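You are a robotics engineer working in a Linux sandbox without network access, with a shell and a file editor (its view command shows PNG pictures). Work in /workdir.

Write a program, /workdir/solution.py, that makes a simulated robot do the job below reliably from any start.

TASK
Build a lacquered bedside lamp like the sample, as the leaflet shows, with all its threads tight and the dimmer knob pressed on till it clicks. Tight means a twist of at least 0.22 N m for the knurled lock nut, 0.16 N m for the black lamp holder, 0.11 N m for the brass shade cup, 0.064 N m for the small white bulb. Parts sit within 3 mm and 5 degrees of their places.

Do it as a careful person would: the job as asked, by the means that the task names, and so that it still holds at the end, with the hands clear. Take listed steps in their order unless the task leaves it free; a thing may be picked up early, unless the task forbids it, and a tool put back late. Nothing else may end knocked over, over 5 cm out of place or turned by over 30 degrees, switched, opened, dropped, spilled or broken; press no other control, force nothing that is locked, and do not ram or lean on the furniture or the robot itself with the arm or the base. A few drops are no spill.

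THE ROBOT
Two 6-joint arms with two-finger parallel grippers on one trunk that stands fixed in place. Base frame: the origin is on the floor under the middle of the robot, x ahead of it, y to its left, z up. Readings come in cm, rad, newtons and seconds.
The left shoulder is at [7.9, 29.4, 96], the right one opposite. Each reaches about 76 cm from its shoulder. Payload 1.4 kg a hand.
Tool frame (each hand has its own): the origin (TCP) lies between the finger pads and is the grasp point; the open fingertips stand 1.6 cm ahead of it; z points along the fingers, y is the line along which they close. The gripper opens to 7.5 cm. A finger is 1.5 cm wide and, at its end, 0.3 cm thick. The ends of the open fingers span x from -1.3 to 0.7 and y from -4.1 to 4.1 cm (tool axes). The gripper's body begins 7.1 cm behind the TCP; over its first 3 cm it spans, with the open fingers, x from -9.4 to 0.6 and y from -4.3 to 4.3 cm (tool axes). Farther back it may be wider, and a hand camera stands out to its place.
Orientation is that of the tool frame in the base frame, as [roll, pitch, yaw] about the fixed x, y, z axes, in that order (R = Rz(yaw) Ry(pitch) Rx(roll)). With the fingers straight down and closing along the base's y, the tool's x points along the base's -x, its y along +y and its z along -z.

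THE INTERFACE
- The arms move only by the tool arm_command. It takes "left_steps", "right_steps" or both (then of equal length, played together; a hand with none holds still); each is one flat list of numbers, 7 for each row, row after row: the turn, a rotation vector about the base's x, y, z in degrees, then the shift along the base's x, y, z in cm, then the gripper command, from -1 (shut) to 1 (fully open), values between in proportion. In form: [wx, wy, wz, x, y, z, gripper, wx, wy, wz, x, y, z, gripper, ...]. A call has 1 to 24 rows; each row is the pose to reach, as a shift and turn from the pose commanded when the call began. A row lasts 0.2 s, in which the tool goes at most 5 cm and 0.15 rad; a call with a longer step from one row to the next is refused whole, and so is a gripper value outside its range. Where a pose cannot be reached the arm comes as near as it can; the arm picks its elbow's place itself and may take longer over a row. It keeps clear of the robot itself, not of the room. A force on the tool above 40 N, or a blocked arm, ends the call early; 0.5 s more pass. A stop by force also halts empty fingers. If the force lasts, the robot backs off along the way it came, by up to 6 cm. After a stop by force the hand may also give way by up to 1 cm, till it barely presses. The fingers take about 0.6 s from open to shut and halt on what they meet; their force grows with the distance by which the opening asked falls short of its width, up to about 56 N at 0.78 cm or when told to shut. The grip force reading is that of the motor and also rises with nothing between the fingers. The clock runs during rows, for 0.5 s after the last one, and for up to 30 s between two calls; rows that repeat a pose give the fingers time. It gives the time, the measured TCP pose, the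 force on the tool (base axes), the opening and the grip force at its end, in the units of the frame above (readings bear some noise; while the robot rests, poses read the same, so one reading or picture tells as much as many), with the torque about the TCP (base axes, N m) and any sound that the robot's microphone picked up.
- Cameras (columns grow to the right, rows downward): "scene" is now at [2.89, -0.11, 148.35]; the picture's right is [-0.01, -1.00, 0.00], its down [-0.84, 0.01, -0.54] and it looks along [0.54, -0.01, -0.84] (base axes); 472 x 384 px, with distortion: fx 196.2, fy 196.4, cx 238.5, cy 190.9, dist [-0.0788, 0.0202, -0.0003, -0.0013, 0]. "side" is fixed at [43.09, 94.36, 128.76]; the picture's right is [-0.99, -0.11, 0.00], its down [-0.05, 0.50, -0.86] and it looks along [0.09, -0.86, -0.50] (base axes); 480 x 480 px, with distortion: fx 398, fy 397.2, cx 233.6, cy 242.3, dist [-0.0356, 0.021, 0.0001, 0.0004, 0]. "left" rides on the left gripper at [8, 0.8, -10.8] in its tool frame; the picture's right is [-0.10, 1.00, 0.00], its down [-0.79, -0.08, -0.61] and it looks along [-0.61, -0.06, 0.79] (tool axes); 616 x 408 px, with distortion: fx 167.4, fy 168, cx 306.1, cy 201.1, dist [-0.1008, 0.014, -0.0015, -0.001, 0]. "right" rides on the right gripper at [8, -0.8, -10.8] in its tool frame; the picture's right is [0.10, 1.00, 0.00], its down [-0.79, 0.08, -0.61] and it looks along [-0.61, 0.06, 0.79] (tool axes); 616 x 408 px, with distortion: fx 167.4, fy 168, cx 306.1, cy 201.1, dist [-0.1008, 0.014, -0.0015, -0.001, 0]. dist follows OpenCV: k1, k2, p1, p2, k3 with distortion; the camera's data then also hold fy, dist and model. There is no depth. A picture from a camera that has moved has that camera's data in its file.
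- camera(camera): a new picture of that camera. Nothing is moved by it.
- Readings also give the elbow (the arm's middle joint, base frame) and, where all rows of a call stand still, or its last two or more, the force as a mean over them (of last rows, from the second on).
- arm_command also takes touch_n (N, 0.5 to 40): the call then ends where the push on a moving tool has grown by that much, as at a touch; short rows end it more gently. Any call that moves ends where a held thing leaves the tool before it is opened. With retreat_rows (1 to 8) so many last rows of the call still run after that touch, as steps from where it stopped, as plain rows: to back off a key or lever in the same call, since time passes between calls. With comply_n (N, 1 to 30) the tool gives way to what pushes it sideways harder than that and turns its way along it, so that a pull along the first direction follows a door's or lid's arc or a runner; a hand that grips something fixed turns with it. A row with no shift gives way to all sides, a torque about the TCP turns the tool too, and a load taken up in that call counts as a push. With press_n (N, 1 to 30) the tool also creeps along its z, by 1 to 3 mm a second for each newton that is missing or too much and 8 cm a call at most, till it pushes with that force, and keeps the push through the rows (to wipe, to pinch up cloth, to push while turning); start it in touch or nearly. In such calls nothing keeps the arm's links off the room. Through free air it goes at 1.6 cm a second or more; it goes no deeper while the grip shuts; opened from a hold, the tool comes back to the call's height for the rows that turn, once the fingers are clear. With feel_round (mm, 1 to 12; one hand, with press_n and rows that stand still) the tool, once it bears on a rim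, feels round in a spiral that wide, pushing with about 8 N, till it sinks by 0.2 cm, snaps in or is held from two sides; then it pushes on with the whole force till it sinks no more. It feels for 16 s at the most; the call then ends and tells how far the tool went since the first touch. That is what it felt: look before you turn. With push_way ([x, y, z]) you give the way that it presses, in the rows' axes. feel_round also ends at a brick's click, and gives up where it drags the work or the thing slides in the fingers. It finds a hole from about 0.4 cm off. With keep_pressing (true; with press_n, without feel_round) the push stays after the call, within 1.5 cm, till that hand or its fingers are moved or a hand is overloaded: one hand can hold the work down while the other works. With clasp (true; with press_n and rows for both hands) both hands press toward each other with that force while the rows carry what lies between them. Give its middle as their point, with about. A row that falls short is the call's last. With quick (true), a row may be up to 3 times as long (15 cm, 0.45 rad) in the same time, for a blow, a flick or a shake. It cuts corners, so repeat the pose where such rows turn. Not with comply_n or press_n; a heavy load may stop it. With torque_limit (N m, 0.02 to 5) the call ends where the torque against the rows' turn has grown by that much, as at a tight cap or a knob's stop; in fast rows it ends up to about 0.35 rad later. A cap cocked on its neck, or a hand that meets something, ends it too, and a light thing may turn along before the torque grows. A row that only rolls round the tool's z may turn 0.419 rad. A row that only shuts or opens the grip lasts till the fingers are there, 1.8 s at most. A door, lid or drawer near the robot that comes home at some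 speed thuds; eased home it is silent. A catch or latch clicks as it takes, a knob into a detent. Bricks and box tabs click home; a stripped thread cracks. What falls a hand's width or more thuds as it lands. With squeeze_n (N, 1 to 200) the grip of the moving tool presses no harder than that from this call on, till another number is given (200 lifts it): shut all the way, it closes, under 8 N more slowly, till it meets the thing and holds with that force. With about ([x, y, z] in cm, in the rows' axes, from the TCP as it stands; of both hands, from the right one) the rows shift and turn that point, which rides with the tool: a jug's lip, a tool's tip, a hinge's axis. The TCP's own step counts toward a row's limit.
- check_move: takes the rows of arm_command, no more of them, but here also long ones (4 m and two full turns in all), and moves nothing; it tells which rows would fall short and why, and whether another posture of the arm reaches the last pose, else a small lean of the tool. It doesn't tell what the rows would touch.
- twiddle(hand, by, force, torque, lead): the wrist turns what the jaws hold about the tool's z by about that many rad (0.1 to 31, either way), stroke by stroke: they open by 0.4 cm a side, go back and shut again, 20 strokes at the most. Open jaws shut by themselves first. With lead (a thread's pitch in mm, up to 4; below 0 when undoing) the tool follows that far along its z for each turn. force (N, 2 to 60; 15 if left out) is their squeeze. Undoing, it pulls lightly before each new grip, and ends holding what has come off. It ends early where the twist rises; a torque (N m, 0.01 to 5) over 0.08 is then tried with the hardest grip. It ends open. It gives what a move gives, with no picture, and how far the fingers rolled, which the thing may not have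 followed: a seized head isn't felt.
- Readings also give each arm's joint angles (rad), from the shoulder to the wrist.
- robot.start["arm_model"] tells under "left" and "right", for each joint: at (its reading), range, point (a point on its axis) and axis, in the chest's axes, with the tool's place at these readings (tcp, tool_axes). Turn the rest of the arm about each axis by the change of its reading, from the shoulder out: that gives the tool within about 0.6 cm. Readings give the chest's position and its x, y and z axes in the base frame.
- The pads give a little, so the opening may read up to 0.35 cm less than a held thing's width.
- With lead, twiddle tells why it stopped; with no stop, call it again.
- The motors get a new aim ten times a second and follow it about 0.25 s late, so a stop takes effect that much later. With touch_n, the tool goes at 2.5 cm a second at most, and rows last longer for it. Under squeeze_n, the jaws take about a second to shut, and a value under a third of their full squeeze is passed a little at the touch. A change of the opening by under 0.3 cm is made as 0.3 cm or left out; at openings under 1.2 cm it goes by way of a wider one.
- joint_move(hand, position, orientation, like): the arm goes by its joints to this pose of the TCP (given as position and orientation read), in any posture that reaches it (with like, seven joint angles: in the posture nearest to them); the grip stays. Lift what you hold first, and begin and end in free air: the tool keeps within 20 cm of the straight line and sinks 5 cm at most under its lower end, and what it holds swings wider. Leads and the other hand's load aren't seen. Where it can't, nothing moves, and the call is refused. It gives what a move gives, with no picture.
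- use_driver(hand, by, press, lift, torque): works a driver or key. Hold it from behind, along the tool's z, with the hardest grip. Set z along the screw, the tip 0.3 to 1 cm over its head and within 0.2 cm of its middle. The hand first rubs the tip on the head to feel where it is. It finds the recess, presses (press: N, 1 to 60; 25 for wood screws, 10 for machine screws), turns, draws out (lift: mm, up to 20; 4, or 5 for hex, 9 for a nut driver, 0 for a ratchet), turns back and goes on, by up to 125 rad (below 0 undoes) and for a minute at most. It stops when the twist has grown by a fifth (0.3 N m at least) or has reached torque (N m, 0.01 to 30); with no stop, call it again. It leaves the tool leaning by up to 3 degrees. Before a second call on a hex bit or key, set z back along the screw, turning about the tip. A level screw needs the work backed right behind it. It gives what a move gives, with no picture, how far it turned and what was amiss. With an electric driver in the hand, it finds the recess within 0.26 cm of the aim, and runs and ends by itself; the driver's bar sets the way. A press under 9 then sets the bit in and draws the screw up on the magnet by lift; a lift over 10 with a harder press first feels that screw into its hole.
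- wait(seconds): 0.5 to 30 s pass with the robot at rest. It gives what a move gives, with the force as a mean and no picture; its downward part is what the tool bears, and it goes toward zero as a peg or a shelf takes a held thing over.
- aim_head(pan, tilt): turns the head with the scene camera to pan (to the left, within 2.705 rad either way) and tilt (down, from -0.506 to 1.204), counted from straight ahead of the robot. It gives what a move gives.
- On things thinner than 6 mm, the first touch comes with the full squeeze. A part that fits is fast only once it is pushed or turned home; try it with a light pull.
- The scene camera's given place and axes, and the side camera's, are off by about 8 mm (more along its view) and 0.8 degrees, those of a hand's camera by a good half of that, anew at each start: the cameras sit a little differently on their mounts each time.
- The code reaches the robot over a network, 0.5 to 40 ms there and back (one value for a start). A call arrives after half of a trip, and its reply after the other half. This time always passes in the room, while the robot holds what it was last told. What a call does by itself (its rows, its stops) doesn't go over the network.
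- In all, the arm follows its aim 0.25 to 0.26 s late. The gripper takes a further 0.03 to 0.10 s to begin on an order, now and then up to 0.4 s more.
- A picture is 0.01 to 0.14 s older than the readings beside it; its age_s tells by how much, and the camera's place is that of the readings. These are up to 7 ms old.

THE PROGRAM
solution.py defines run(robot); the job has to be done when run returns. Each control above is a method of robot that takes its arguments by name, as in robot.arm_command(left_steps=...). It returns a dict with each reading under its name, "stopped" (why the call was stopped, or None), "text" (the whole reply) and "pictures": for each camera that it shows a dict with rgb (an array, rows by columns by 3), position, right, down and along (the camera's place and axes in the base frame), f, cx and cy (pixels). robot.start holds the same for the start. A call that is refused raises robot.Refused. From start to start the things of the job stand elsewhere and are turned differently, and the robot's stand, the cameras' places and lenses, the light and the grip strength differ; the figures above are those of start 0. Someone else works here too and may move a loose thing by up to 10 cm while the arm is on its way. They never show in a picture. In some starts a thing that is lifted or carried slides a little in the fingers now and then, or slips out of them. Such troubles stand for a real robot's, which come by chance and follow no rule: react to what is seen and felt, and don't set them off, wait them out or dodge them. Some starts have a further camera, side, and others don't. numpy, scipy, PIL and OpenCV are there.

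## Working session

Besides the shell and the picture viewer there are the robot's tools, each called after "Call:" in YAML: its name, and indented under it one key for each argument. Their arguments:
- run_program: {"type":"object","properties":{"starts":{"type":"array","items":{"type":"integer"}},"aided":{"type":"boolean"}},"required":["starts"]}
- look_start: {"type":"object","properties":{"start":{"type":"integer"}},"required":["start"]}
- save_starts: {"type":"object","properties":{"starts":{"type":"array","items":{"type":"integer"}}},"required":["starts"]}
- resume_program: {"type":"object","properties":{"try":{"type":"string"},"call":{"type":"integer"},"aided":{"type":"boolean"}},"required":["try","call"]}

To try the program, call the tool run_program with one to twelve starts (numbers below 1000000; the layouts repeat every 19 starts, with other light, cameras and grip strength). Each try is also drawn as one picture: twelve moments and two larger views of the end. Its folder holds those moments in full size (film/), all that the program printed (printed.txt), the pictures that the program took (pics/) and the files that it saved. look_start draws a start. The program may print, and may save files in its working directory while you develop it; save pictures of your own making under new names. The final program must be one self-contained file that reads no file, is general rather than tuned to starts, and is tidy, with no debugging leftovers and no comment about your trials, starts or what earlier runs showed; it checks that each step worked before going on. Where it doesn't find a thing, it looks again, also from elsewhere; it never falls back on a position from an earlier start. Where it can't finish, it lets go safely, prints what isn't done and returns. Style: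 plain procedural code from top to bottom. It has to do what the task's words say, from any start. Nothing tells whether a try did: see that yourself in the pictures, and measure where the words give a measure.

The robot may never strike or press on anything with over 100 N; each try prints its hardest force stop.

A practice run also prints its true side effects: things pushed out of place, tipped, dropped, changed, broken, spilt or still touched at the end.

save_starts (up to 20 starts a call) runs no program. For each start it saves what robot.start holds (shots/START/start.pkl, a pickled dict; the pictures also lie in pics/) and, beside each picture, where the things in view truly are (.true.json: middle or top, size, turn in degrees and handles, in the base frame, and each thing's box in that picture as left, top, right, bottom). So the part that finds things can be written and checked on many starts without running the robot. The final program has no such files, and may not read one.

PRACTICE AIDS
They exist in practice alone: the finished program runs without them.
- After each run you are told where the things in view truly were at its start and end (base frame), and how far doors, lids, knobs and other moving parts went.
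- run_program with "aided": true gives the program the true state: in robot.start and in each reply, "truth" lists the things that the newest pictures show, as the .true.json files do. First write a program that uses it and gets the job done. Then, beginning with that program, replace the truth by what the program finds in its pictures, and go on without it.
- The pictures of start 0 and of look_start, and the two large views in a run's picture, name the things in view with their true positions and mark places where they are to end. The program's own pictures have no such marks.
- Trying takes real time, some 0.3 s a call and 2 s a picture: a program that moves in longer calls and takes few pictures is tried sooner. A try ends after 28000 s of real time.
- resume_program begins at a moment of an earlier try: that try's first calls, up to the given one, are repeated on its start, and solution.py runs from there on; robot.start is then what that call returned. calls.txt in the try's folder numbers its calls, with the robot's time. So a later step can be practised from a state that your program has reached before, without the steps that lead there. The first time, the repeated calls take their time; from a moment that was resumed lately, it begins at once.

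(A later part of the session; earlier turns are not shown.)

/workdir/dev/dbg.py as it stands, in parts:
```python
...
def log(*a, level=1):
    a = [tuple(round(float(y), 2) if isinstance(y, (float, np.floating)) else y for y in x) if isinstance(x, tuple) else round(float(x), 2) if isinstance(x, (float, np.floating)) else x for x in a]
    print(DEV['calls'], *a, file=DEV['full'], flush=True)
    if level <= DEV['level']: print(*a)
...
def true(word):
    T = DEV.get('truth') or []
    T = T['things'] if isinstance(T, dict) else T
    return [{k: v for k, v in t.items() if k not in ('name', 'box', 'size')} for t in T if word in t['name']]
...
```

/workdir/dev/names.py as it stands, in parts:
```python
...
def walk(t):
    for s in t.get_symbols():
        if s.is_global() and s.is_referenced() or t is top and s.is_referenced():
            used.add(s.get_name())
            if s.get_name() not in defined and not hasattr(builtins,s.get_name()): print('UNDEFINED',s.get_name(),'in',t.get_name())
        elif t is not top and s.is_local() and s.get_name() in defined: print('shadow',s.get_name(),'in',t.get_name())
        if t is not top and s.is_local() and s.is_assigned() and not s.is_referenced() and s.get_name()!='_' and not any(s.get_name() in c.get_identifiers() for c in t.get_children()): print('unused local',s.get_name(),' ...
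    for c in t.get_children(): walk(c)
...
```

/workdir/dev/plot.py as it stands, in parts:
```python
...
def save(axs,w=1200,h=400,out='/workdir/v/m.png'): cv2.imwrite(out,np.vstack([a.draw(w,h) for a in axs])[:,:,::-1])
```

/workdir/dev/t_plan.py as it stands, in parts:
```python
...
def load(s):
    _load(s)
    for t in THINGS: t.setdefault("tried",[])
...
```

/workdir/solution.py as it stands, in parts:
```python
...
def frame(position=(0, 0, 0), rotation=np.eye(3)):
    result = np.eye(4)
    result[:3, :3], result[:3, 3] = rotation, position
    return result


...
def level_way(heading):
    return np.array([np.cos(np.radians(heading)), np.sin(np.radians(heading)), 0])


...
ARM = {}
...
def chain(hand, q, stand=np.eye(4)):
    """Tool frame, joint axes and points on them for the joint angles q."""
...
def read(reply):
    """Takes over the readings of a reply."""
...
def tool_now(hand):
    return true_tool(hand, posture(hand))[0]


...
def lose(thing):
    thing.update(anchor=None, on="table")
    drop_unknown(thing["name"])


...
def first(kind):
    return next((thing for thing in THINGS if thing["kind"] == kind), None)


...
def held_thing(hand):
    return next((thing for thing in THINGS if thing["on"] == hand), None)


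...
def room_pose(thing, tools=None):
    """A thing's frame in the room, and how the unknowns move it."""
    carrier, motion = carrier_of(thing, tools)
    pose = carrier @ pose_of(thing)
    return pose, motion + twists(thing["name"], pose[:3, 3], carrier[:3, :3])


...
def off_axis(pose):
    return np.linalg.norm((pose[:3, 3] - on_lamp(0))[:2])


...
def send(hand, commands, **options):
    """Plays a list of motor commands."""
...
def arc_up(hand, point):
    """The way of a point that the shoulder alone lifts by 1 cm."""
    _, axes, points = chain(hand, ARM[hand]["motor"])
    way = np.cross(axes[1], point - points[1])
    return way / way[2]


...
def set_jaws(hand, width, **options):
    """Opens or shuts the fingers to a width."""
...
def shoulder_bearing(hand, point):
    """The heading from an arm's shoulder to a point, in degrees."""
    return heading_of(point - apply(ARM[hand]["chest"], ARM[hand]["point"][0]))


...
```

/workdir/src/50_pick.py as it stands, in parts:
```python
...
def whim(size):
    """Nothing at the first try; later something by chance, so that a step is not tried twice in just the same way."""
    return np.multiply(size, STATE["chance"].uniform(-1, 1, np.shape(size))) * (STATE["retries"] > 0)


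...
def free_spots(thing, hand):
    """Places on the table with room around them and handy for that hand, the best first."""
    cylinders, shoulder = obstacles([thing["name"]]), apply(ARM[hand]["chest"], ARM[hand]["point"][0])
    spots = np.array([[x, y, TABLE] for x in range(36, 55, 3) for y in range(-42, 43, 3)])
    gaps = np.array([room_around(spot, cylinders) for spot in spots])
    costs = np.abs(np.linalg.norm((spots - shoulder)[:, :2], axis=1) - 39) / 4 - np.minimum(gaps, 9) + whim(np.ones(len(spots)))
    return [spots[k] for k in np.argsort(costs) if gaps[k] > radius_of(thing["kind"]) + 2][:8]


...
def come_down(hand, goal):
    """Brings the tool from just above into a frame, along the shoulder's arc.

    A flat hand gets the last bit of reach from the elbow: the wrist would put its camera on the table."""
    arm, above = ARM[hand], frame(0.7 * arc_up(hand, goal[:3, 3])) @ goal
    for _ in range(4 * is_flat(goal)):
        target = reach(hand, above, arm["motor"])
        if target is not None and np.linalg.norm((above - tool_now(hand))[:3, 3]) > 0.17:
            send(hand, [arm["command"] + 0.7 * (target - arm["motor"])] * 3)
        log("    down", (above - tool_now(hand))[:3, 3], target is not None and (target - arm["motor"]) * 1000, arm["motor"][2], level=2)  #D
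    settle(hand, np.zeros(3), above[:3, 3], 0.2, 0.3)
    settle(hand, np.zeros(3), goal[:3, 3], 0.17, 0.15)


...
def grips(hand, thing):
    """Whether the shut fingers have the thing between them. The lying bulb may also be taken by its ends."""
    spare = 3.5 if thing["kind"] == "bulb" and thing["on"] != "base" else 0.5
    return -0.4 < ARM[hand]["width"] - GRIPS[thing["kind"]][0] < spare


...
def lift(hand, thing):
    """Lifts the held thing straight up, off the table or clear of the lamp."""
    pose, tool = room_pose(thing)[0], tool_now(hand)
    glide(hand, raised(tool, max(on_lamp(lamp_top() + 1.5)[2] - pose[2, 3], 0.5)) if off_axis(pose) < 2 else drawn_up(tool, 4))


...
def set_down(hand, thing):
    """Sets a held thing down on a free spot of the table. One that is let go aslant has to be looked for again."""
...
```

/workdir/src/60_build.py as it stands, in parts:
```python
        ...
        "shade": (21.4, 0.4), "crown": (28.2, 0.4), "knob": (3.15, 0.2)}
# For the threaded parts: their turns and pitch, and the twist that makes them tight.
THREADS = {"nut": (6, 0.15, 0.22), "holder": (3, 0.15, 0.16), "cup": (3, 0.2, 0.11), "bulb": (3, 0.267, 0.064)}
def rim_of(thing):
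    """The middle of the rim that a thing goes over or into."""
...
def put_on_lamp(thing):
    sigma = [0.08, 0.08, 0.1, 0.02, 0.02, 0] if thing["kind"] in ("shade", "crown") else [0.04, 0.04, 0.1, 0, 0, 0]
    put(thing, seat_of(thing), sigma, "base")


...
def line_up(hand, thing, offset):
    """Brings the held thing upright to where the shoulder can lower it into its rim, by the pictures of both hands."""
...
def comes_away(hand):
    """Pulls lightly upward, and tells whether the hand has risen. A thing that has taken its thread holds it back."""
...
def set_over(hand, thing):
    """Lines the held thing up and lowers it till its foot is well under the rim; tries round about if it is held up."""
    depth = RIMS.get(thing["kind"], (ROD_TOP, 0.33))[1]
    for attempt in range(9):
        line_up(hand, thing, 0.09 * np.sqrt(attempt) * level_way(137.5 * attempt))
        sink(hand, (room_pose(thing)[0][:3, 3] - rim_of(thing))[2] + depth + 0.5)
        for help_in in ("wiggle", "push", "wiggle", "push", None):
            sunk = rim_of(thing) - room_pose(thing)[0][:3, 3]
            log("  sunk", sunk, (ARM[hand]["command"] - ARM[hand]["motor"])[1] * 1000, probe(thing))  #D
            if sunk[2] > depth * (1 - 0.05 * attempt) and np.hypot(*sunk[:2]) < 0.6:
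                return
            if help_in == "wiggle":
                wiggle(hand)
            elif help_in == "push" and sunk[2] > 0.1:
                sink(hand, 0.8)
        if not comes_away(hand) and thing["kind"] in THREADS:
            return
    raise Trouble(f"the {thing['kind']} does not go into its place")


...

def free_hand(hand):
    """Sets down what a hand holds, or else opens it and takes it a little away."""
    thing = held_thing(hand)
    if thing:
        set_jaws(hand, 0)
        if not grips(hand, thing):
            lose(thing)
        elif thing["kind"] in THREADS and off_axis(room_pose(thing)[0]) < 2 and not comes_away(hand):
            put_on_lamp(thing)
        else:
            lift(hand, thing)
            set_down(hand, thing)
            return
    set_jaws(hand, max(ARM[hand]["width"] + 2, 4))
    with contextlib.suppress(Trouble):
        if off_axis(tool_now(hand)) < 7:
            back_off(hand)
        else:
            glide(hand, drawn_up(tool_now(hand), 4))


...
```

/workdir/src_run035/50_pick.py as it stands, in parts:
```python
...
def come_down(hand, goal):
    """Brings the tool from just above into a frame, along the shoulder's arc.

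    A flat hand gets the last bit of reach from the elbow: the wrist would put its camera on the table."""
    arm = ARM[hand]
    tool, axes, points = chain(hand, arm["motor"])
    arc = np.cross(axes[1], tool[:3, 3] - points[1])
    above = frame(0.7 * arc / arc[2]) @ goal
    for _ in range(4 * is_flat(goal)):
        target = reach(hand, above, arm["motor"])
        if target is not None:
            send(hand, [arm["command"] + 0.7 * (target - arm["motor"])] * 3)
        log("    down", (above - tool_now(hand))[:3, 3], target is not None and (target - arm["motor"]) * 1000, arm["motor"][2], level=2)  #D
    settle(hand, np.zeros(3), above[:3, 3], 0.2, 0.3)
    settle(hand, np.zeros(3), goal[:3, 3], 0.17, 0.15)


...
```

```bash
cd /workdir && for r in 031 035 036; do echo "== $r"; python3 dev/t_sunk.py $r 2>&1 | grep -v "_start"; done; cat dev/t_bulb5.py; python3 dev/t_bulb5.py 031 035 036 | tail -40
```

```text
== 031
cone 12 overs [0 9 3] sunks [0 8 4]
     first outward/across/depth mean [-0.06 -0.03  0.51] sd [0.03 0.04 0.3 ]
     last outward/across/depth mean [-0.06 -0.01  0.72] sd [0.03 0.05 0.17]
disc 24 overs [ 0 24] sunks [ 0 21  3]
     first outward/across/depth mean [-0.06 -0.    0.64] sd [0.05 0.04 0.29]
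     last outward/across/depth mean [-0.05  0.01  0.73] sd [0.04 0.05 0.19]
green bead 12 overs [0 9 3] sunks [0 9 3]
     first outward/across/depth mean [-0.05 -0.    0.64] sd [0.03 0.04 0.37]
     last outward/across/depth mean [-0.03  0.02  0.81] sd [0.06 0.05 0.19]
spacer 24 overs [ 0 22  2] sunks [ 0 20  4]
     first outward/across/depth mean [-0.04  0.    0.62] sd [0.04 0.02 0.27]
     last outward/across/depth mean [-0.04  0.01  0.68] sd [0.04 0.03 0.19]
vase 12 overs [0 9 2 0 1] sunks [0 9 1 0 0 0 1 0 0 0 0 0 1]
     first outward/across/depth mean [-0.06  0.    0.6 ] sd [0.06 0.02 0.39]
     last outward/across/depth mean [-0.06  0.01  0.75] sd [0.05 0.02 0.2 ]
red bead 12 overs [ 0 12] sunks [ 0 11  1]
     first outward/across/depth mean [-0.05  0.02  0.64] sd [0.03 0.03 0.22]
     last outward/across/depth mean [-0.06  0.01  0.69] sd [0.03 0.03 0.15]
blue bead 12 overs [ 0 10  2] sunks [ 0 12]
     first outward/across/depth mean [-0.05  0.01  0.72] sd [0.04 0.02 0.14]
     last outward/across/depth mean [-0.05  0.01  0.72] sd [0.04 0.02 0.14]
neck 12 overs [ 0 11  1] sunks [ 0 10  2]
     first outward/across/depth mean [-0.06  0.01  0.59] sd [0.04 0.04 0.31]
     last outward/across/depth mean [-0.07  0.01  0.72] sd [0.04 0.03 0.21]
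nut 12 overs [ 0 11  1] sunks [ 0 11  1]
     first outward/across/depth mean [-0.04 -0.    0.72] sd [0.03 0.03 0.25]
     last outward/across/depth mean [-0.05  0.    0.79] sd [0.03 0.04 0.18]
     rest outward/across/depth mean [-0.03 -0.01  0.07] sd [0.03 0.04 0.09]
holder 12 overs [0 8 3 0 1] sunks [0 9 1 1 0 0 0 0 0 0 0 1]
     first outward/across/depth mean [-0.01 -0.    0.28] sd [0.03 0.04 0.16]
     last outward/across/depth mean [-0.01 -0.01  0.36] sd [0.03 0.03 0.04]
     rest outward/across/depth mean [-0.   -0.02  0.06] sd [0.03 0.04 0.04]
cup 12 overs [0 8 4] sunks [ 0 11  0  0  0  0  0  1]
     first outward/across/depth mean [ 0.02 -0.01  0.78] sd [0.03 0.02 0.28]
     last outward/across/depth mean [ 0.   -0.01  0.85] sd [0.04 0.02 0.21]
     rest outward/across/depth mean [-0.04 -0.02  0.09] sd [0.04 0.05 0.05]
bulb 12 overs [0 0 4 3 1 1 2 0 0 0 1] sunks [0 0 0 0 0 0 5 1 0 1 0 2 1 0 0 0 0 0 0 0 0 1 0 0 0 0 0 0 0 0 0 0 0 0 0 0 0 0 0 0 0 0 0 0 0 1]
     first outward/across/depth mean [ 0.06 -0.    0.23] sd [0.04 0.03 0.05]
     last outward/across/depth mean [0.03 0.01 0.54] sd [0.12 0.09 0.11]
     rest outward/across/depth mean [ 0.05  0.02 -0.03] sd [0.12 0.09 0.08]
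shade 12 overs [ 0 10  2] sunks [ 0 12]
     first outward/across/depth mean [-0.02 -0.01  0.85] sd [0.04 0.03 0.13]
     last outward/across/depth mean [-0.02 -0.01  0.85] sd [0.04 0.03 0.13]
     rest outward/across/depth mean [-0.03 -0.01  0.05] sd [0.05 0.04 0.06]
crown 12 overs [ 0 12] sunks [ 0 12]
     first outward/across/depth mean [ 0.17 -0.01  0.69] sd [0.04 0.03 0.07]
     last outward/across/depth mean [ 0.17 -0.01  0.69] sd [0.04 0.03 0.07]
     rest outward/across/depth mean [ 0.21 -0.01  0.06] sd [0.04 0.05 0.06]
knob 12 overs [ 0 10  2] sunks [0 5 7]
     first outward/across/depth mean [-0.12 -0.02  0.19] sd [0.05 0.04 0.17]
     last outward/across/depth mean [-0.12 -0.01  0.29] sd [0.04 0.04 0.09]
     rest outward/across/depth mean [-4.    1.04  0.02] sd [0.49 2.33 0.04]
== 035
cone 12 overs [ 0 11  1] sunks [ 0 12]
     first outward/across/depth mean [-0.06 -0.01  0.82] sd [0.04 0.02 0.18]
     last outward/across/depth mean [-0.06 -0.01  0.82] sd [0.04 0.02 0.18]
disc 24 overs [ 0 22  2] sunks [ 0 21  2  0  0  0  1]
     first outward/across/depth mean [-0.06 -0.01  0.7 ] sd [0.03 0.03 0.26]
     last outward/across/depth mean [-0.07 -0.01  0.83] sd [0.02 0.04 0.17]
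green bead 12 overs [ 0 12] sunks [ 0 12]
     first outward/across/depth mean [-0.04  0.    0.72] sd [0.04 0.03 0.16]
     last outward/across/depth mean [-0.04  0.    0.72] sd [0.04 0.03 0.16]
spacer 24 overs [ 0 23  1] sunks [ 0 24]
     first outward/across/depth mean [-0.06  0.    0.74] sd [0.04 0.02 0.19]
     last outward/across/depth mean [-0.06  0.    0.74] sd [0.04 0.02 0.19]
vase 12 overs [ 0 11  1] sunks [ 0 10  1  0  0  0  1]
     first outward/across/depth mean [-0.05  0.    0.66] sd [0.04 0.03 0.31]
     last outward/across/depth mean [-0.05  0.02  0.76] sd [0.04 0.05 0.21]
red bead 12 overs [ 0 12] sunks [ 0 12]
     first outward/across/depth mean [-0.05  0.    0.71] sd [0.04 0.03 0.12]
     last outward/across/depth mean [-0.05  0.    0.71] sd [0.04 0.03 0.12]
blue bead 12 overs [ 0 11  1] sunks [ 0 12]
     first outward/across/depth mean [-0.03  0.01  0.71] sd [0.05 0.02 0.18]
     last outward/across/depth mean [-0.03  0.01  0.71] sd [0.05 0.02 0.18]
neck 12 overs [ 0 12] sunks [ 0 11  1]
     first outward/across/depth mean [-0.07 -0.01  0.66] sd [0.04 0.04 0.23]
     last outward/across/depth mean [-0.07 -0.01  0.72] sd [0.04 0.04 0.14]
nut 12 overs [0 9 2 1] sunks [0 8 2 0 0 0 0 1 0 0 0 0 1]
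     first outward/across/depth mean [-0.04  0.01  0.6 ] sd [0.05 0.04 0.4 ]
     last outward/across/depth mean [-0.04 -0.02  0.89] sd [0.04 0.05 0.12]
     rest outward/across/depth mean [-0.03 -0.03  0.11] sd [0.05 0.05 0.04]
holder 12 overs [0 9 2 0 1] sunks [0 8 1 0 0 0 0 2 0 0 0 1]
     first outward/across/depth mean [-0.03 -0.    0.26] sd [0.08 0.05 0.14]
     last outward/across/depth mean [-0.01 -0.03  0.38] sd [0.03 0.04 0.05]
     rest outward/across/depth mean [-0.   -0.05  0.08] sd [0.04 0.04 0.05]
cup 12 overs [0 8 3 0 1] sunks [ 0 10  0  1  0  0  0  0  0  0  0  1]
     first outward/across/depth mean [-0.02 -0.01  0.79] sd [0.05 0.03 0.29]
     last outward/across/depth mean [-0.03 -0.01  0.93] sd [0.04 0.04 0.16]
     rest outward/across/depth mean [-0.08  0.02  0.1 ] sd [0.07 0.06 0.05]
bulb 13 overs [0 2 1 3 1 1 2 1 1 0 1] sunks [0 2 0 0 1 0 1 0 0 0 0 3 1 0 1 0 0 0 0 0 0 0 1 0 1 0 0 0 0 0 0 0 0 0 0 0 0 0 2]
     first outward/across/depth mean [ 0.02 -0.01  0.34] sd [0.03 0.03 0.2 ]
     last outward/across/depth mean [-0.02 -0.04  0.61] sd [0.07 0.06 0.11]
     rest outward/across/depth mean [-0.01 -0.04  0.04] sd [0.06 0.06 0.15]
shade 12 overs [ 0 11  1] sunks [ 0 10  2]
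     first outward/across/depth mean [-0.03  0.01  0.76] sd [0.03 0.03 0.27]
     last outward/across/depth mean [-0.04 -0.01  0.9 ] sd [0.04 0.03 0.1 ]
     rest outward/across/depth mean [-0.03 -0.01  0.06] sd [0.05 0.04 0.05]
crown 12 overs [ 0 12] sunks [ 0 12]
     first outward/across/depth mean [ 0.17 -0.01  0.73] sd [0.07 0.04 0.07]
     last outward/across/depth mean [ 0.17 -0.01  0.73] sd [0.07 0.04 0.07]
     rest outward/across/depth mean [ 0.18 -0.01  0.1 ] sd [0.11 0.07 0.06]
knob 11 overs [ 0 11] sunks [0 3 5 2 0 1]
     first outward/across/depth mean [-0.15 -0.02  0.11] sd [0.08 0.04 0.13]
     last outward/across/depth mean [-0.09 -0.02  0.37] sd [0.07 0.03 0.12]
     rest outward/across/depth mean [-3.92  0.88  0.05] sd [0.43 2.52 0.05]
== 036
holder 12 overs [0 9 1 2] sunks [0 5 4 0 0 0 1 1 0 0 0 1]
     first outward/across/depth mean [ 0.01 -0.01  0.2 ] sd [0.04 0.03 0.14]
     last outward/across/depth mean [ 0.   -0.02  0.34] sd [0.03 0.04 0.05]
     rest outward/across/depth mean [ 0.01 -0.02  0.04] sd [0.03 0.05 0.06]
cup 12 overs [0 6 4 1 1] sunks [0 6 2 2 0 0 0 1 0 0 0 1]
     first outward/across/depth mean [-0.02  0.01  0.43] sd [0.04 0.02 0.32]
     last outward/across/depth mean [-0.06 -0.    0.83] sd [0.06 0.04 0.2 ]
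     rest outward/across/depth mean [-0.09 -0.01  0.05] sd [0.05 0.1  0.07]
bulb 11 overs [0 0 0 0 1 0 1 1 0 0 0 0 0 5 0 1 0 1 1] sunks [0 2 2 0 1 0 0 1 0 0 1 1 1 0 0 0 0 1 0 0 0 0 0 0 0 0 0 0 0 0 0 0 0 0 0 0 1]
     first outward/across/depth mean [0.05 0.01 0.24] sd [0.05 0.05 0.19]
     last outward/across/depth mean [-0.   -0.03  0.58] sd [0.05 0.07 0.07]
     rest outward/across/depth mean [ 0.01 -0.02  0.  ] sd [0.05 0.07 0.08]
shade 12 overs [ 0 10  1  0  0  0  0  0  0  0  0  0  0  0  0  1] sunks [0 9 2 0 0 0 0 0 0 0 0 0 0 0 0 1]
     first outward/across/depth mean [ 0.03 -0.33  0.65] sd [0.29 1.14 0.53]
     last outward/across/depth mean [-0.13 -0.36  0.82] sd [0.32 1.21 0.36]
     rest outward/across/depth mean [-0.04  0.   -0.03] sd [0.05 0.04 0.04]
crown 11 overs [ 0 11] sunks [ 0 11]
     first outward/across/depth mean [0.08 0.   0.69] sd [0.07 0.04 0.05]
     last outward/across/depth mean [0.08 0.   0.69] sd [0.07 0.04 0.05]
     rest outward/across/depth mean [ 0.13 -0.01  0.02] sd [0.1  0.07 0.05]
knob 11 overs [0 5 4 0 0 2] sunks [0 7 0 0 0 0 2 0 0 0 0 0 0 0 0 0 0 0 0 0 0 2]
     first outward/across/depth mean [ 0.04 -0.02  0.25] sd [0.13 0.03 0.3 ]
     last outward/across/depth mean [-0.08 -0.01  0.45] sd [0.04 0.04 0.08]
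     rest outward/across/depth mean [-3.92  1.91  0.01] sd [0.89 1.63 0.04]
import sys,re,glob,numpy as np
np.set_printoptions(precision=2,suppress=True,linewidth=250)
for r in sorted(sum([glob.glob(f'/workdir/runs/{p}_start*') for p in sys.argv[1:]],[])):
    on=False;att=[];hand=None
    for l in open(r+'/full.txt'):
        m=re.search(r'pick (.*?) \d+ (left|right)',l)
        if m: on=m[1]=='bulb';hand=m[2]; 
        if not on: continue
        if 'gripped' in l: att.append('| w'+l.split()[2])
        if ' over ' in l:
            lamp=np.array(re.findall(r'\[([^\]]*)\]',l)[1].split(),float)
            w=lamp-[6,30 if hand=='left' else -30];w/=np.linalg.norm(w);new=True
        m=re.search(r'  sunk \[(.*?)\]',l)
        if m:
            e=np.array(m[1].split(),float);v=[-e[:2]@w,-(e[1]*w[0]-e[0]*w[1]),e[2]]
            if new: att.append([v]);new=False
            else: att[-1].append(v)
        m=re.search(r'  pulled (\S+)',l)
        if m and float(m[1])<0.65: att.append('HELD')
    print(r[-12:],hand,' '.join(a if isinstance(a,str) else '(%.2f %.2f %.2f>%.2f)'%(*a[0],a[-1][2]) for a in att))
031_start100 right | w2.56 (0.14 -0.04 0.16>0.13) (0.01 0.13 0.17>0.18) (-0.04 -0.08 0.61>0.61) HELD
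031_start102 right | w2.69 | w2.56 (0.05 -0.02 0.27>0.22) (0.04 0.12 0.28>0.29) (0.01 -0.17 0.29>0.62) HELD
031_start104 left | w2.54 | w2.57 (0.08 0.03 0.28>0.32) (0.02 0.06 0.62>0.62) HELD
031_start105 right | w2.5 | w2.57 (0.00 -0.01 0.32>0.27) (0.10 0.04 0.23>0.22) (0.06 -0.16 0.35>0.35) HELD
031_start108 right | w2.58 (0.07 -0.02 0.22>0.26) (-0.01 0.10 0.22>0.25) (0.02 -0.17 0.17>0.19) (0.20 0.07 0.10>0.11) (-0.09 0.09 0.29>0.29) HELD
031_start109 left | w2.56 (0.10 0.02 0.22>0.16) (0.19 0.14 0.19>0.65) HELD
031_start110 left | w2.62 | w2.55 (0.02 -0.04 0.25>0.25) (-0.04 0.10 0.56>0.56) HELD HELD
031_start111 right | w2.59 (0.05 -0.02 0.27>0.26) (-0.01 0.13 0.22>0.22) (-0.02 -0.06 0.26>0.24) (0.32 0.07 0.13>0.10) (-0.09 0.09 0.25>0.31) (-0.00 0.01 0.28>0.27) (0.06 0.08 0.24>0.24) (0.01 -0.16 0.26>0.25) (0.14 -0.00 0.18>0.12) (-0.08 0.04 0.22>0.53) HELD
031_start112 right | w2.55 (0.13 0.01 0.15>0.11) (0.06 0.12 0.51>0.51) HELD
031_start113 right | w2.54 | w2.59 (0.04 0.03 0.29>0.27) (0.03 0.08 0.62>0.62) HELD
/031_start95 left | w2.57 (0.03 0.04 0.16>0.18) (-0.05 0.06 0.52>0.52) HELD
/031_start98 left | w2.52 | w2.56 (0.02 -0.01 0.19>0.13) (0.10 0.07 0.28>0.56) HELD
035_start190 left | w2.57 (-0.01 0.01 0.25>0.28) (-0.01 0.08 0.26>0.29) (-0.06 -0.15 0.30>0.63) HELD
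035_start191 right | w2.55 | w2.58 (-0.02 0.02 0.59>0.59) HELD
035_start192 right | w2.58 | w2.83 | w2.58 (0.06 -0.03 0.81>0.81) (0.04 0.01 0.76>0.76) (-0.03 -0.01 0.81>0.81) (0.02 -0.01 0.90>0.90) | w2.88 | w2.76 (-0.01 -0.03 0.08>0.07) (0.14 0.04 -0.01>0.05) (-0.01 -0.15 -0.02>-0.01) (0.16 0.10 0.18>0.12) (-0.06 0.03 0.16>0.32) (0.06 0.02 0.49>0.49) HELD
035_start193 left | w2.52 | w2.59 (0.08 0.01 0.29>0.26) (0.00 0.11 0.31>0.59) (0.11 -0.00 0.30>0.28) (0.05 0.04 0.46>0.46) (0.04 -0.00 0.63>0.63) HELD
035_start194 right | w2.57 (0.01 -0.08 0.27>0.24) (0.05 0.05 0.23>0.31) (-0.03 -0.11 0.65>0.65) HELD
035_start196 left | w2.6 | w2.57 (-0.01 0.01 0.19>0.24) (0.15 0.16 0.11>0.09) (-0.09 -0.11 0.61>0.61) HELD
035_start198 right | w2.89 | w2.57 (0.04 -0.02 0.30>0.28) (0.06 0.04 0.26>0.28) (0.02 -0.08 0.59>0.59) HELD
035_start201 left | w2.58 (0.02 0.04 0.25>0.21) (-0.01 0.13 0.25>0.20) (0.00 -0.11 0.29>0.33) (0.03 0.02 0.26>0.23) (0.00 0.06 0.37>0.37) (0.07 0.02 0.33>0.35) (-0.02 -0.02 0.64>0.64) HELD
035_start202 right | w2.56 | w2.56 | w2.56 (0.00 -0.00 0.38>0.38) (-0.03 -0.03 0.38>0.38) (0.04 0.06 0.30>0.27) (0.04 0.14 0.12>0.13) (-0.03 -0.12 0.21>0.20) (0.25 0.01 0.10>0.09) (-0.05 0.10 0.09>0.14) (0.10 -0.16 0.11>0.07) (0.15 0.24 0.03>0.03) (-0.20 -0.11 0.41>0.41) HELD
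035_start203 left | w2.58 | w2.55 | w2.58 (0.06 0.01 0.14>0.12) (0.04 0.04 0.10>0.13) (-0.03 -0.10 0.20>0.16) (0.17 0.15 0.10>0.09) (-0.10 0.13 0.10>0.15) (0.10 -0.10 0.15>0.09) (0.12 0.22 0.06>0.07) (-0.08 -0.11 0.06>0.48) HELD
035_start205 right | w2.57 | w2.57 (0.01 -0.07 0.64>0.64) HELD HELD
035_start208 right | w2.58 | w2.58 (0.07 -0.01 0.24>0.25) (-0.01 0.10 0.62>0.62) HELD
036_start209 left | w2.58 HELD (0.05 0.01 0.04>0.01) (0.17 0.09 -0.01>-0.03) (-0.03 -0.11 0.48>0.48) HELD
036_start210 right | w2.58 | w2.58 HELD (0.05 0.02 0.02>0.01) (-0.01 0.06 0.01>0.03) (0.02 -0.08 0.04>0.03) (0.20 0.03 0.02>0.03) (-0.14 0.04 0.19>0.22) (0.16 -0.18 0.06>0.06) (0.13 0.25 0.03>0.04) (-0.13 -0.10 0.49>0.49) HELD
036_start211 right | w2.58 | w2.6 HELD (0.10 -0.01 0.22>0.19) (0.02 0.06 0.17>0.57) HELD
036_start213 right | w2.55 | w2.59 (-0.02 0.09 0.58>0.58) HELD
036_start215 right | w2.57 (0.11 0.07 0.08>0.06) (0.10 0.17 0.40>0.40) (0.08 0.06 0.26>0.48) (0.06 0.02 0.59>0.59) (0.01 0.03 0.64>0.64)
036_start217 left | w2.54 | w2.57 (0.14 0.04 0.32>0.61) HELD
036_start221 right | w2.74 | w2.55 (-0.02 -0.06 0.55>0.55) HELD
036_start224 left 
036_start227 left | w2.55 | w2.58 HELD (0.07 -0.06 0.05>0.05) (0.08 0.10 0.12>0.08) (-0.06 -0.11 0.17>0.19) (0.15 0.02 0.47>0.47) (0.06 0.01 0.57>0.57) HELD
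036_start243 left | w2.6 | w2.58 HELD (0.01 -0.02 0.34>0.36) (-0.03 0.01 0.69>0.69) HELD
036_start262 left | w3.33 | w2.8 (0.02 0.04 0.33>0.70) HELD
036_start281 left | w2.97 | w2.59 HELD (-0.01 -0.01 0.14>0.12) (-0.01 0.07 0.15>0.17) (-0.04 -0.13 0.11>0.49) HELD
```

```bash
cd /workdir && python3 - <<'E'
import pickle, numpy as np
np.set_printoptions(precision=3,suppress=True,linewidth=200)
L=pickle.load(open('runs/036_start215/log.pkl','rb'))
for e in L:
    if e[0] in (700,720,730,748,752,755,763):
        r=e[3]; print(e[0],e[1],r['right_position'],r['right_orientation'],r['right_joint angles'],r['right_force'])
s=pickle.load(open('shots/0/start.pkl','rb'))
print(np.array(s['arm_model']['right']['range']))
E
```

```text
700 arm_command [44.27, 1.65, 104.09] [3.07, 1.054, -3.072] [0.848, 0.243, 0.0, 1.613, 0.351, 2.164, 0.431] [3.6, 4.1, 1.5]
720 arm_command [42.37, 1.48, 102.9] [3.074, 0.986, 2.847] [0.93, 0.429, 0.0, 1.3, 0.852, 2.433, 0.927] [0.2, -3.4, -0.6]
730 arm_command [42.53, 1.95, 102.36] [3.049, 0.984, 2.719] [0.942, 0.529, 0.0, 1.159, 1.014, 2.487, 1.098] [3.7, 1.3, 2.2]Traceback (most recent call last):
  File "<stdin>", line 6, in <module>
KeyError: 'right_position'
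```

```bash
cd /workdir && python3 - <<'E'
import pickle, numpy as np
np.set_printoptions(precision=3,suppress=True,linewidth=200)
L=pickle.load(open('runs/036_start215/log.pkl','rb'))
for e in L:
    if e[0] in (733,737,741,745,749,750,751,752,755,763) and 'right_position' in e[3]:
        r=e[3]; print(e[0],e[1],r['right_position'],r['right_orientation'],r['right_joint angles'],r['right_force'])
s=pickle.load(open('shots/0/start.pkl','rb'))
print(np.array(s['arm_model']['right']['range']))
E
```

```text
733 arm_command [42.06, 2.5, 102.39] [3.038, 0.962, 2.674] [0.955, 0.581, 0.0, 1.059, 1.127, 2.484, 1.183] [-0.5, -11.3, -2.4]
737 arm_command [41.87, 2.16, 102.59] [3.084, 0.956, 2.667] [0.956, 0.642, 0.0, 0.939, 1.271, 2.498, 1.257] [-1.9, -12.9, -3.2]
741 arm_command [41.76, 2.38, 102.55] [3.082, 0.953, 2.63] [0.962, 0.698, 0.0, 0.843, 1.367, 2.505, 1.325] [-3.3, -13.3, -2.9]
745 arm_command [41.88, 2.6, 102.48] [3.07, 0.948, 2.592] [0.962, 0.744, 0.0, 0.764, 1.431, 2.505, 1.372] [-2.5, -11.7, -2.1]
749 arm_command [42.46, 1.03, 101.82] [-3.068, 1.002, 2.689] [0.951, 0.78, 0.0, 0.75, 1.487, 2.569, 1.375] [-2.7, -8.9, 1.9]
750 arm_command [43.03, 1.25, 101.28] [-3.093, 1.014, 2.663] [0.946, 0.785, 0.0, 0.766, 1.449, 2.58, 1.375] [1.3, -0.9, 3.4]
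751 arm_command [43.26, 1.36, 101.0] [-3.1, 1.019, 2.656] [0.946, 0.791, 0.0, 0.773, 1.433, 2.585, 1.374] [1.7, -2.5, 2.0]
752 arm_command [43.23, 1.06, 102.89] [3.102, 1.031, 2.58] [0.944, 0.75, 0.0, 0.773, 1.433, 2.592, 1.379] [3.5, 8.2, 2.9]
755 arm_command [43.26, 0.96, 102.62] [3.11, 1.03, 2.585] [0.942, 0.749, 0.0, 0.787, 1.426, 2.592, 1.379] [-0.8, 0.0, -1.2]
763 arm_command [43.28, 0.9, 102.38] [3.119, 1.029, 2.592] [0.941, 0.749, 0.0, 0.796, 1.422, 2.592, 1.379] [-0.5, 0.1, -0.6]
[[-2.583  3.019]
 [-1.536  2.059]
 [ 0.     0.   ]
 [ 0.035  3.054]
 [-1.536  1.536]
 [ 0.035  3.107]
 [-2.059  2.059]]
```

```bash
cd /workdir && rm -rf src_ctx15 && cp -r src src_ctx15 && cp src_run035/50_pick.py src/50_pick.py && python3 - <<'E'
import re
def sub(path, old, new):
    s=open(path).read(); assert s.count(old)==1,(path,old,s.count(old)); open(path,'w').write(s.replace(old,new))
p='src/50_pick.py'
sub(p,'''    arm = ARM[hand]
    tool, axes, points = chain(hand, arm["motor"])
    arc = np.cross(axes[1], tool[:3, 3] - points[1])
    above = frame(0.7 * arc / arc[2]) @ goal
''','''    arm, above = ARM[hand], frame(0.7 * arc_up(hand, goal[:3, 3])) @ goal
''')
sub(p,'''        if target is not None:
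            send(''','''        if target is not None and np.linalg.norm((above - tool_now(hand))[:3, 3]) > 0.17:
            send(''')
sub(p,'''    """Places on the table with room around them and handy for that hand, the best first."""''',
'''    """Places on the table with room around them, the best first: handy for that hand, or for both if one move has not helped."""''')
sub(p,''' - np.minimum(gaps, 9) + whim(np.ones(len(spots)))
''',''' - np.minimum(gaps, 9) + whim(np.ones(len(spots)))
    costs += np.abs(spots[:, 1]) / 5 * (len(thing["tried"]) > 2)
''')
p='src/60_build.py'
sub(p,'''# For the threaded parts: their turns''','''# Wiggling takes a thing outward, so those with a narrow way in are aimed short of it by so much.
AIM_SHORT = {"bulb": 0.06, "knob": 0.12}
# For the threaded parts: their turns''')
sub(p,'''    for attempt in range(9):
        line_up(hand, thing, 0.09 * np.sqrt(attempt) * level_way(137.5 * attempt))
''','''    short = AIM_SHORT.get(thing["kind"], 0) * level_way(shoulder_bearing(hand, rim_of(thing)))
    for attempt in range(9):
        line_up(hand, thing, 0.09 * np.sqrt(attempt) * level_way(137.5 * attempt) - short)
''')
sub(p,'''def free_hand(hand):
    """Sets down what a hand holds, or else opens it and takes it a little away."""
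    thing = held_thing(hand)
    if thing:
        set_jaws(hand, 0)
        if not grips(hand, thing):
            lose(thing)
        elif thing["kind"] in THREADS and off_axis(room_pose(thing)[0]) < 2 and not comes_away(hand):
            put_on_lamp(thing)
        else:
            lift(hand, thing)
            set_down(hand, thing)
            return
''','''def lift_free(hand, thing):
    """Lifts the held thing and tells whether it is free of the lamp; not if its thread holds it or the arm cannot take it off."""
    on_axis = off_axis(room_pose(thing)[0]) < 2
    if on_axis and thing["kind"] in THREADS and not comes_away(hand):
        return False
    try:
        lift(hand, thing)
    except Trouble:
        return not on_axis
    return True


def free_hand(hand):
    """Sets down what a hand holds, or else opens it and takes it a little away."""
    thing = held_thing(hand)
    if thing:
        set_jaws(hand, 0)
        if not grips(hand, thing):
            lose(thing)
        elif lift_free(hand, thing):
            set_down(hand, thing)
            return
        else:
            put_on_lamp(thing)
''')
E
diff -r src_run035 src; python3 dev/build.py && python3 -m pyflakes solution.py; wc -l solution.py; awk 'length>140' solution.py | wc -l; awk '{ if (length>m) m=length } END {print m}' solution.py; grep -n "log(\|DEV\|probe\|#D" solution.py
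```

```text
diff -r src_run035/40_moves.py src/40_moves.py
145a146,152
> def arc_up(hand, point):
>     """The way of a point that the shoulder alone lifts by 1 cm."""
>     _, axes, points = chain(hand, ARM[hand]["motor"])
>     way = np.cross(axes[1], point - points[1])
>     return way / way[2]
> 
> 
152a160,165
> 
> 
> def bear_down(hand, weight):
>     """Presses the tool down on what it grips or touches."""
>     if weight:
>         send(hand, ARM[hand]["motor"] + np.outer([0.25, 0.5, 0.75, 1, 1], pushing(hand, -weight * UP)))
diff -r src_run035/50_pick.py src/50_pick.py
231c231
<     """Places on the table with room around them and handy for that hand, the best first."""
---
>     """Places on the table with room around them, the best first: handy for that hand, or for both if one move has not helped."""
235a236
>     costs += np.abs(spots[:, 1]) / 5 * (len(thing["tried"]) > 2)
289,292c290
<     arm = ARM[hand]
<     tool, axes, points = chain(hand, arm["motor"])
<     arc = np.cross(axes[1], tool[:3, 3] - points[1])
<     above = frame(0.7 * arc / arc[2]) @ goal
---
>     arm, above = ARM[hand], frame(0.7 * arc_up(hand, goal[:3, 3])) @ goal
295c293
<         if target is not None:
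---
>         if target is not None and np.linalg.norm((above - tool_now(hand))[:3, 3]) > 0.17:
diff -r src_run035/60_build.py src/60_build.py
7a8,9
> # Wiggling takes a thing outward, so those with a narrow way in are aimed short of it by so much.
> AIM_SHORT = {"bulb": 0.06, "knob": 0.12}
52,53c54,55
<     """Brings the held thing upright to just above its rim, by the pictures of both hands."""
<     base = first("base")
---
>     """Brings the held thing upright to where the shoulder can lower it into its rim, by the pictures of both hands."""
>     base, above = first("base"), 0.7 * arc_up(hand, rim_of(thing))
55c57
<         pose, goal = room_pose(thing)[0], rim_of(thing) + 0.7 * UP
---
>         pose, goal = room_pose(thing)[0], rim_of(thing) + above
63c65
<         pose, goal = room_pose(thing)[0], rim_of(thing) + 0.7 * UP + offset
---
>         pose, goal = room_pose(thing)[0], rim_of(thing) + above + offset
88a91
>     short = AIM_SHORT.get(thing["kind"], 0) * level_way(shoulder_bearing(hand, rim_of(thing)))
90c93
<         line_up(hand, thing, 0.09 * np.sqrt(attempt) * level_way(137.5 * attempt))
---
>         line_up(hand, thing, 0.09 * np.sqrt(attempt) * level_way(137.5 * attempt) - short)
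287,292d289
< def bear_down(hand, weight):
<     """Presses down on what the hand grips."""
<     if weight:
<         send(hand, ARM[hand]["motor"] + np.outer([0.25, 0.5, 0.75, 1, 1], pushing(hand, -weight * UP)))
< 
< 
403a401,412
> def lift_free(hand, thing):
>     """Lifts the held thing and tells whether it is free of the lamp; not if its thread holds it or the arm cannot take it off."""
>     on_axis = off_axis(room_pose(thing)[0]) < 2
>     if on_axis and thing["kind"] in THREADS and not comes_away(hand):
>         return False
>     try:
>         lift(hand, thing)
>     except Trouble:
>         return not on_axis
>     return True
> 
> 
411,414c420
<         elif thing["kind"] in THREADS and off_axis(room_pose(thing)[0]) < 2 and not comes_away(hand):
<             put_on_lamp(thing)
<         else:
<             lift(hand, thing)
---
>         elif lift_free(hand, thing):
416a423,424
>         else:
>             put_on_lamp(thing)
2129 solution.py
2
142
python3.13: No module named pyflakes
```

```bash
cd /workdir && python3 - <<'E'
import ast, collections
src=open('solution.py').read(); t=ast.parse(src)
loads=collections.Counter(n.id for n in ast.walk(t) if isinstance(n,ast.Name) and isinstance(n.ctx,ast.Load))
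for n in t.body:
    if isinstance(n,ast.FunctionDef) and not loads[n.name]: print('unused function',n.name)
    if isinstance(n,ast.Assign):
        for m in ast.walk(n.targets[0]):
            if isinstance(m,ast.Name) and not loads[m.id]: print('unused global',m.id)
for f in ast.walk(t):
    if isinstance(f,ast.FunctionDef):
        st={n.id for n in ast.walk(f) if isinstance(n,ast.Name) and isinstance(n.ctx,ast.Store)}|{a.arg for a in f.args.args}
        ld={n.id for n in ast.walk(f) if isinstance(n,ast.Name) and isinstance(n.ctx,ast.Load)}
        if st-ld-{'_'}: print('unused local',f.name,st-ld-{'_'})
import builtins
defined={n.name for n in ast.walk(t) if isinstance(n,(ast.FunctionDef,ast.ClassDef))}|{n.id for n in ast.walk(t) if isinstance(n,ast.Name) and isinstance(n.ctx,ast.Store)}|{a.arg for n in ast.walk(t) if isinstance(n,ast.arguments) for a in n.args+[x for x in (n.kwarg,n.vararg) if x]}|set(dir(builtins))|{'np','cv2','contextlib','Rotation','linear_sum_assignment','trouble','refusal'}
print('undefined',set(loads)-defined)
# defaults never overridden
for i,l in enumerate(src.splitlines(),1):
    if len(l)>135: print(i,len(l),l[:60])
E
sed -n '/^def colour_share/,/^def fit_outline/p' solution.py; head -12 solution.py
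```

```text
unused function run
undefined set()
807 142         ring = ((size > 1.15) & (size < 1.9) | (np.hypot(alo
1131 142     places = np.vstack([apply(tool, [[0, 0, 0], [-2, 0, -4],
1510 140         return strain(reach(hand, drawn_up(tool, 4), low)) i
def colour_share(pictures, colour, points):
    """The share of these points that show the colour, wherever the pictures show them. Glare counts half."""
    shares = []
    for picture in pictures:
        pixels = project(picture, points)
        colours = sample(picture["colours"], pixels)
        masks = colour_masks(colours)
        share = np.maximum(masks.get(colour, masks["table"]), 0.5 * (colours.min(2) > 1))
        shares += list(share[sample(picture["free"], pixels) > 0])
    return np.mean(shares) if shares else 0.0


def shows_colour(pictures, kind, pose):
    cloud = clouds(kind)[0]
    return colour_share(pictures, KINDS[kind][0], apply(pose, cloud.mean(0) + 0.75 * (cloud - cloud.mean(0))[::5]))


def known_outlines(picture, leave_out=None):
    """The colour and outline of each piece of the known things."""
    return [(KINDS[thing["kind"]][0], line) for thing in placed_things() if thing is not leave_out
            for line in outlines(picture, thing["kind"], room_pose(thing, picture["tools"])[0]) if line]


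def hiding(picture, kind, pose):
    """The known outlines within which that of a thing in this frame cannot be made out."""
    cloud, eye = apply(pose, clouds(kind)[0]), picture["pose"][:3, 3]
    distance, lowest = np.linalg.norm(cloud.mean(0) - eye), cloud[:, 2].min()
    return [line for colour, line in picture["known"] if colour == KINDS[kind][0]
            or line[0][:, 2].max() > lowest + 0.5 and np.linalg.norm(line[0] - eye, axis=1).min() < distance]


def fit_outline(pictures, kind, pose, freedom, spans=(5, 3, 2, 1.5)):
import contextlib

import cv2
import numpy as np
from scipy.optimize import linear_sum_assignment
from scipy.spatial.transform import Rotation

# ---------------------------------------------------------------- geometry

UP = np.array([0.0, 0.0, 1.0])
```

```bash
cd /workdir && python3 - <<'E'
from PIL import Image
import glob, json
ims=[]
for s in range(19):
    f=glob.glob(f'shots/{s}/pics/*scene.png')[0]
    tr=json.load(open(f.replace('.png','.true.json')))
    things=tr['things'] if isinstance(tr,dict) else tr
    b=[t for t in things if 'sample' in t['name']]
    im=Image.open(f)
    if not b: print(s,'no sample', [t['name'] for t in things]); continue
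    l,t,r,bo=b[0]['box']; cx,cy=(l+r)/2,(t+bo)/2
    ims.append(im.crop((int(cx-45),int(cy-50),int(cx+45),int(cy+50))).resize((270,300),Image.LANCZOS))
W=Image.new('RGB',(270*7,300*3))
for k,im in enumerate(ims): W.paste(im,(270*(k%7),300*(k//7)))
W.save('dev/samples.png')
E
```

```text
0 no sample ['red cone', 'yellow disc', 'green bead', 'brass spacer', 'black vase', 'brass spacer', 'red bead', 'yellow disc', 'blue bead', 'green neck', 'amber lamp shade', 'black shade crown', 'knurled lock nut', 'black lamp holder', 'brass shade cup', 'small white bulb']
1 no sample ['red cone', 'yellow disc', 'green bead', 'brass spacer', 'black vase', 'brass spacer', 'red bead', 'yellow disc', 'blue bead', 'green neck', 'amber lamp shade', 'black shade crown', 'knurled lock nut', 'black lamp holder', 'brass shade cup', 'small white bulb']
2 no sample ['red cone', 'yellow disc', 'green bead', 'brass spacer', 'black vase', 'brass spacer', 'red bead', 'yellow disc', 'blue bead', 'green neck', 'amber lamp shade', 'black shade crown', 'knurled lock nut', 'black lamp holder', 'brass shade cup', 'small white bulb']
3 no sample ['red cone', 'yellow disc', 'green bead', 'brass spacer', 'black vase', 'brass spacer', 'red bead', 'yellow disc', 'blue bead', 'green neck', 'amber lamp shade', 'black shade crown', 'knurled lock nut', 'black lamp holder', 'brass shade cup', 'small white bulb']
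4 no sample ['red cone', 'yellow disc', 'green bead', 'brass spacer', 'black vase', 'brass spacer', 'red bead', 'yellow disc', 'blue bead', 'green neck', 'amber lamp shade', 'black shade crown', 'knurled lock nut', 'black lamp holder', 'brass shade cup', 'small white bulb']
5 no sample ['red cone', 'yellow disc', 'green bead', 'brass spacer', 'black vase', 'brass spacer', 'red bead', 'yellow disc', 'blue bead', 'green neck', 'amber lamp shade', 'black shade crown', 'knurled lock nut', 'black lamp holder', 'brass shade cup', 'small white bulb']
6 no sample ['red cone', 'yellow disc', 'green bead', 'brass spacer', 'black vase', 'brass spacer', 'red bead', 'yellow disc', 'blue bead', 'green neck', 'amber lamp shade', 'black shade crown', 'knurled lock nut', 'black lamp holder', 'brass shade cup', 'small white bulb']
7 no sample ['red cone', 'yellow disc', 'green bead', 'brass spacer', 'black vase', 'brass spacer', 'red bead', 'yellow disc', 'blue bead', 'green neck', 'amber lamp shade', 'black shade crown', 'knurled lock nut', 'black lamp holder', 'brass shade cup', 'small white bulb']
8 no sample ['red cone', 'yellow disc', 'green bead', 'brass spacer', 'black vase', 'brass spacer', 'red bead', 'yellow disc', 'blue bead', 'green neck', 'amber lamp shade', 'black shade crown', 'knurled lock nut', 'black lamp holder', 'brass shade cup', 'small white bulb']
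9 no sample ['red cone', 'yellow disc', 'green bead', 'brass spacer', 'black vase', 'brass spacer', 'red bead', 'yellow disc', 'blue bead', 'green neck', 'amber lamp shade', 'black shade crown', 'knurled lock nut', 'black lamp holder', 'brass shade cup', 'small white bulb']
10 no sample ['red cone', 'yellow disc', 'green bead', 'brass spacer', 'black vase', 'brass spacer', 'red bead', 'yellow disc', 'blue bead', 'green neck', 'amber lamp shade', 'black shade crown', 'knurled lock nut', 'black lamp holder', 'brass shade cup', 'small white bulb']
11 no sample ['red cone', 'yellow disc', 'green bead', 'brass spacer', 'black vase', 'brass spacer', 'red bead', 'yellow disc', 'blue bead', 'green neck', 'amber lamp shade', 'black shade crown', 'knurled lock nut', 'black lamp holder', 'brass shade cup', 'small white bulb']
12 no sample ['red cone', 'yellow disc', 'green bead', 'brass spacer', 'black vase', 'brass spacer', 'red bead', 'yellow disc', 'blue bead', 'green neck', 'amber lamp shade', 'black shade crown', 'knurled lock nut', 'black lamp holder', 'brass shade cup', 'small white bulb']
13 no sample ['red cone', 'yellow disc', 'green bead', 'brass spacer', 'black vase', 'brass spacer', 'red bead', 'yellow disc', 'blue bead', 'green neck', 'amber lamp shade', 'black shade crown', 'knurled lock nut', 'black lamp holder', 'brass shade cup', 'small white bulb']
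14 no sample ['red cone', 'yellow disc', 'green bead', 'brass spacer', 'black vase', 'brass spacer', 'red bead', 'yellow disc', 'blue bead', 'green neck', 'amber lamp shade', 'black shade crown', 'knurled lock nut', 'black lamp holder', 'brass shade cup', 'small white bulb']
15 no sample ['red cone', 'yellow disc', 'green bead', 'brass spacer', 'black vase', 'brass spacer', 'red bead', 'yellow disc', 'blue bead', 'green neck', 'amber lamp shade', 'black shade crown', 'knurled lock nut', 'black lamp holder', 'brass shade cup', 'small white bulb']
16 no sample ['red cone', 'yellow disc', 'green bead', 'brass spacer', 'black vase', 'brass spacer', 'red bead', 'yellow disc', 'blue bead', 'green neck', 'amber lamp shade', 'black shade crown', 'knurled lock nut', 'black lamp holder', 'brass shade cup', 'small white bulb']
17 no sample ['red cone', 'yellow disc', 'green bead', 'brass spacer', 'black vase', 'brass spacer', 'red bead', 'yellow disc', 'blue bead', 'green neck', 'amber lamp shade', 'black shade crown', 'knurled lock nut', 'black lamp holder', 'brass shade cup', 'small white bulb']
18 no sample ['red cone', 'yellow disc', 'green bead', 'brass spacer', 'black vase', 'brass spacer', 'red bead', 'yellow disc', 'blue bead', 'green neck', 'amber lamp shade', 'black shade crown', 'knurled lock nut', 'black lamp holder', 'brass shade cup', 'small white bulb']
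```

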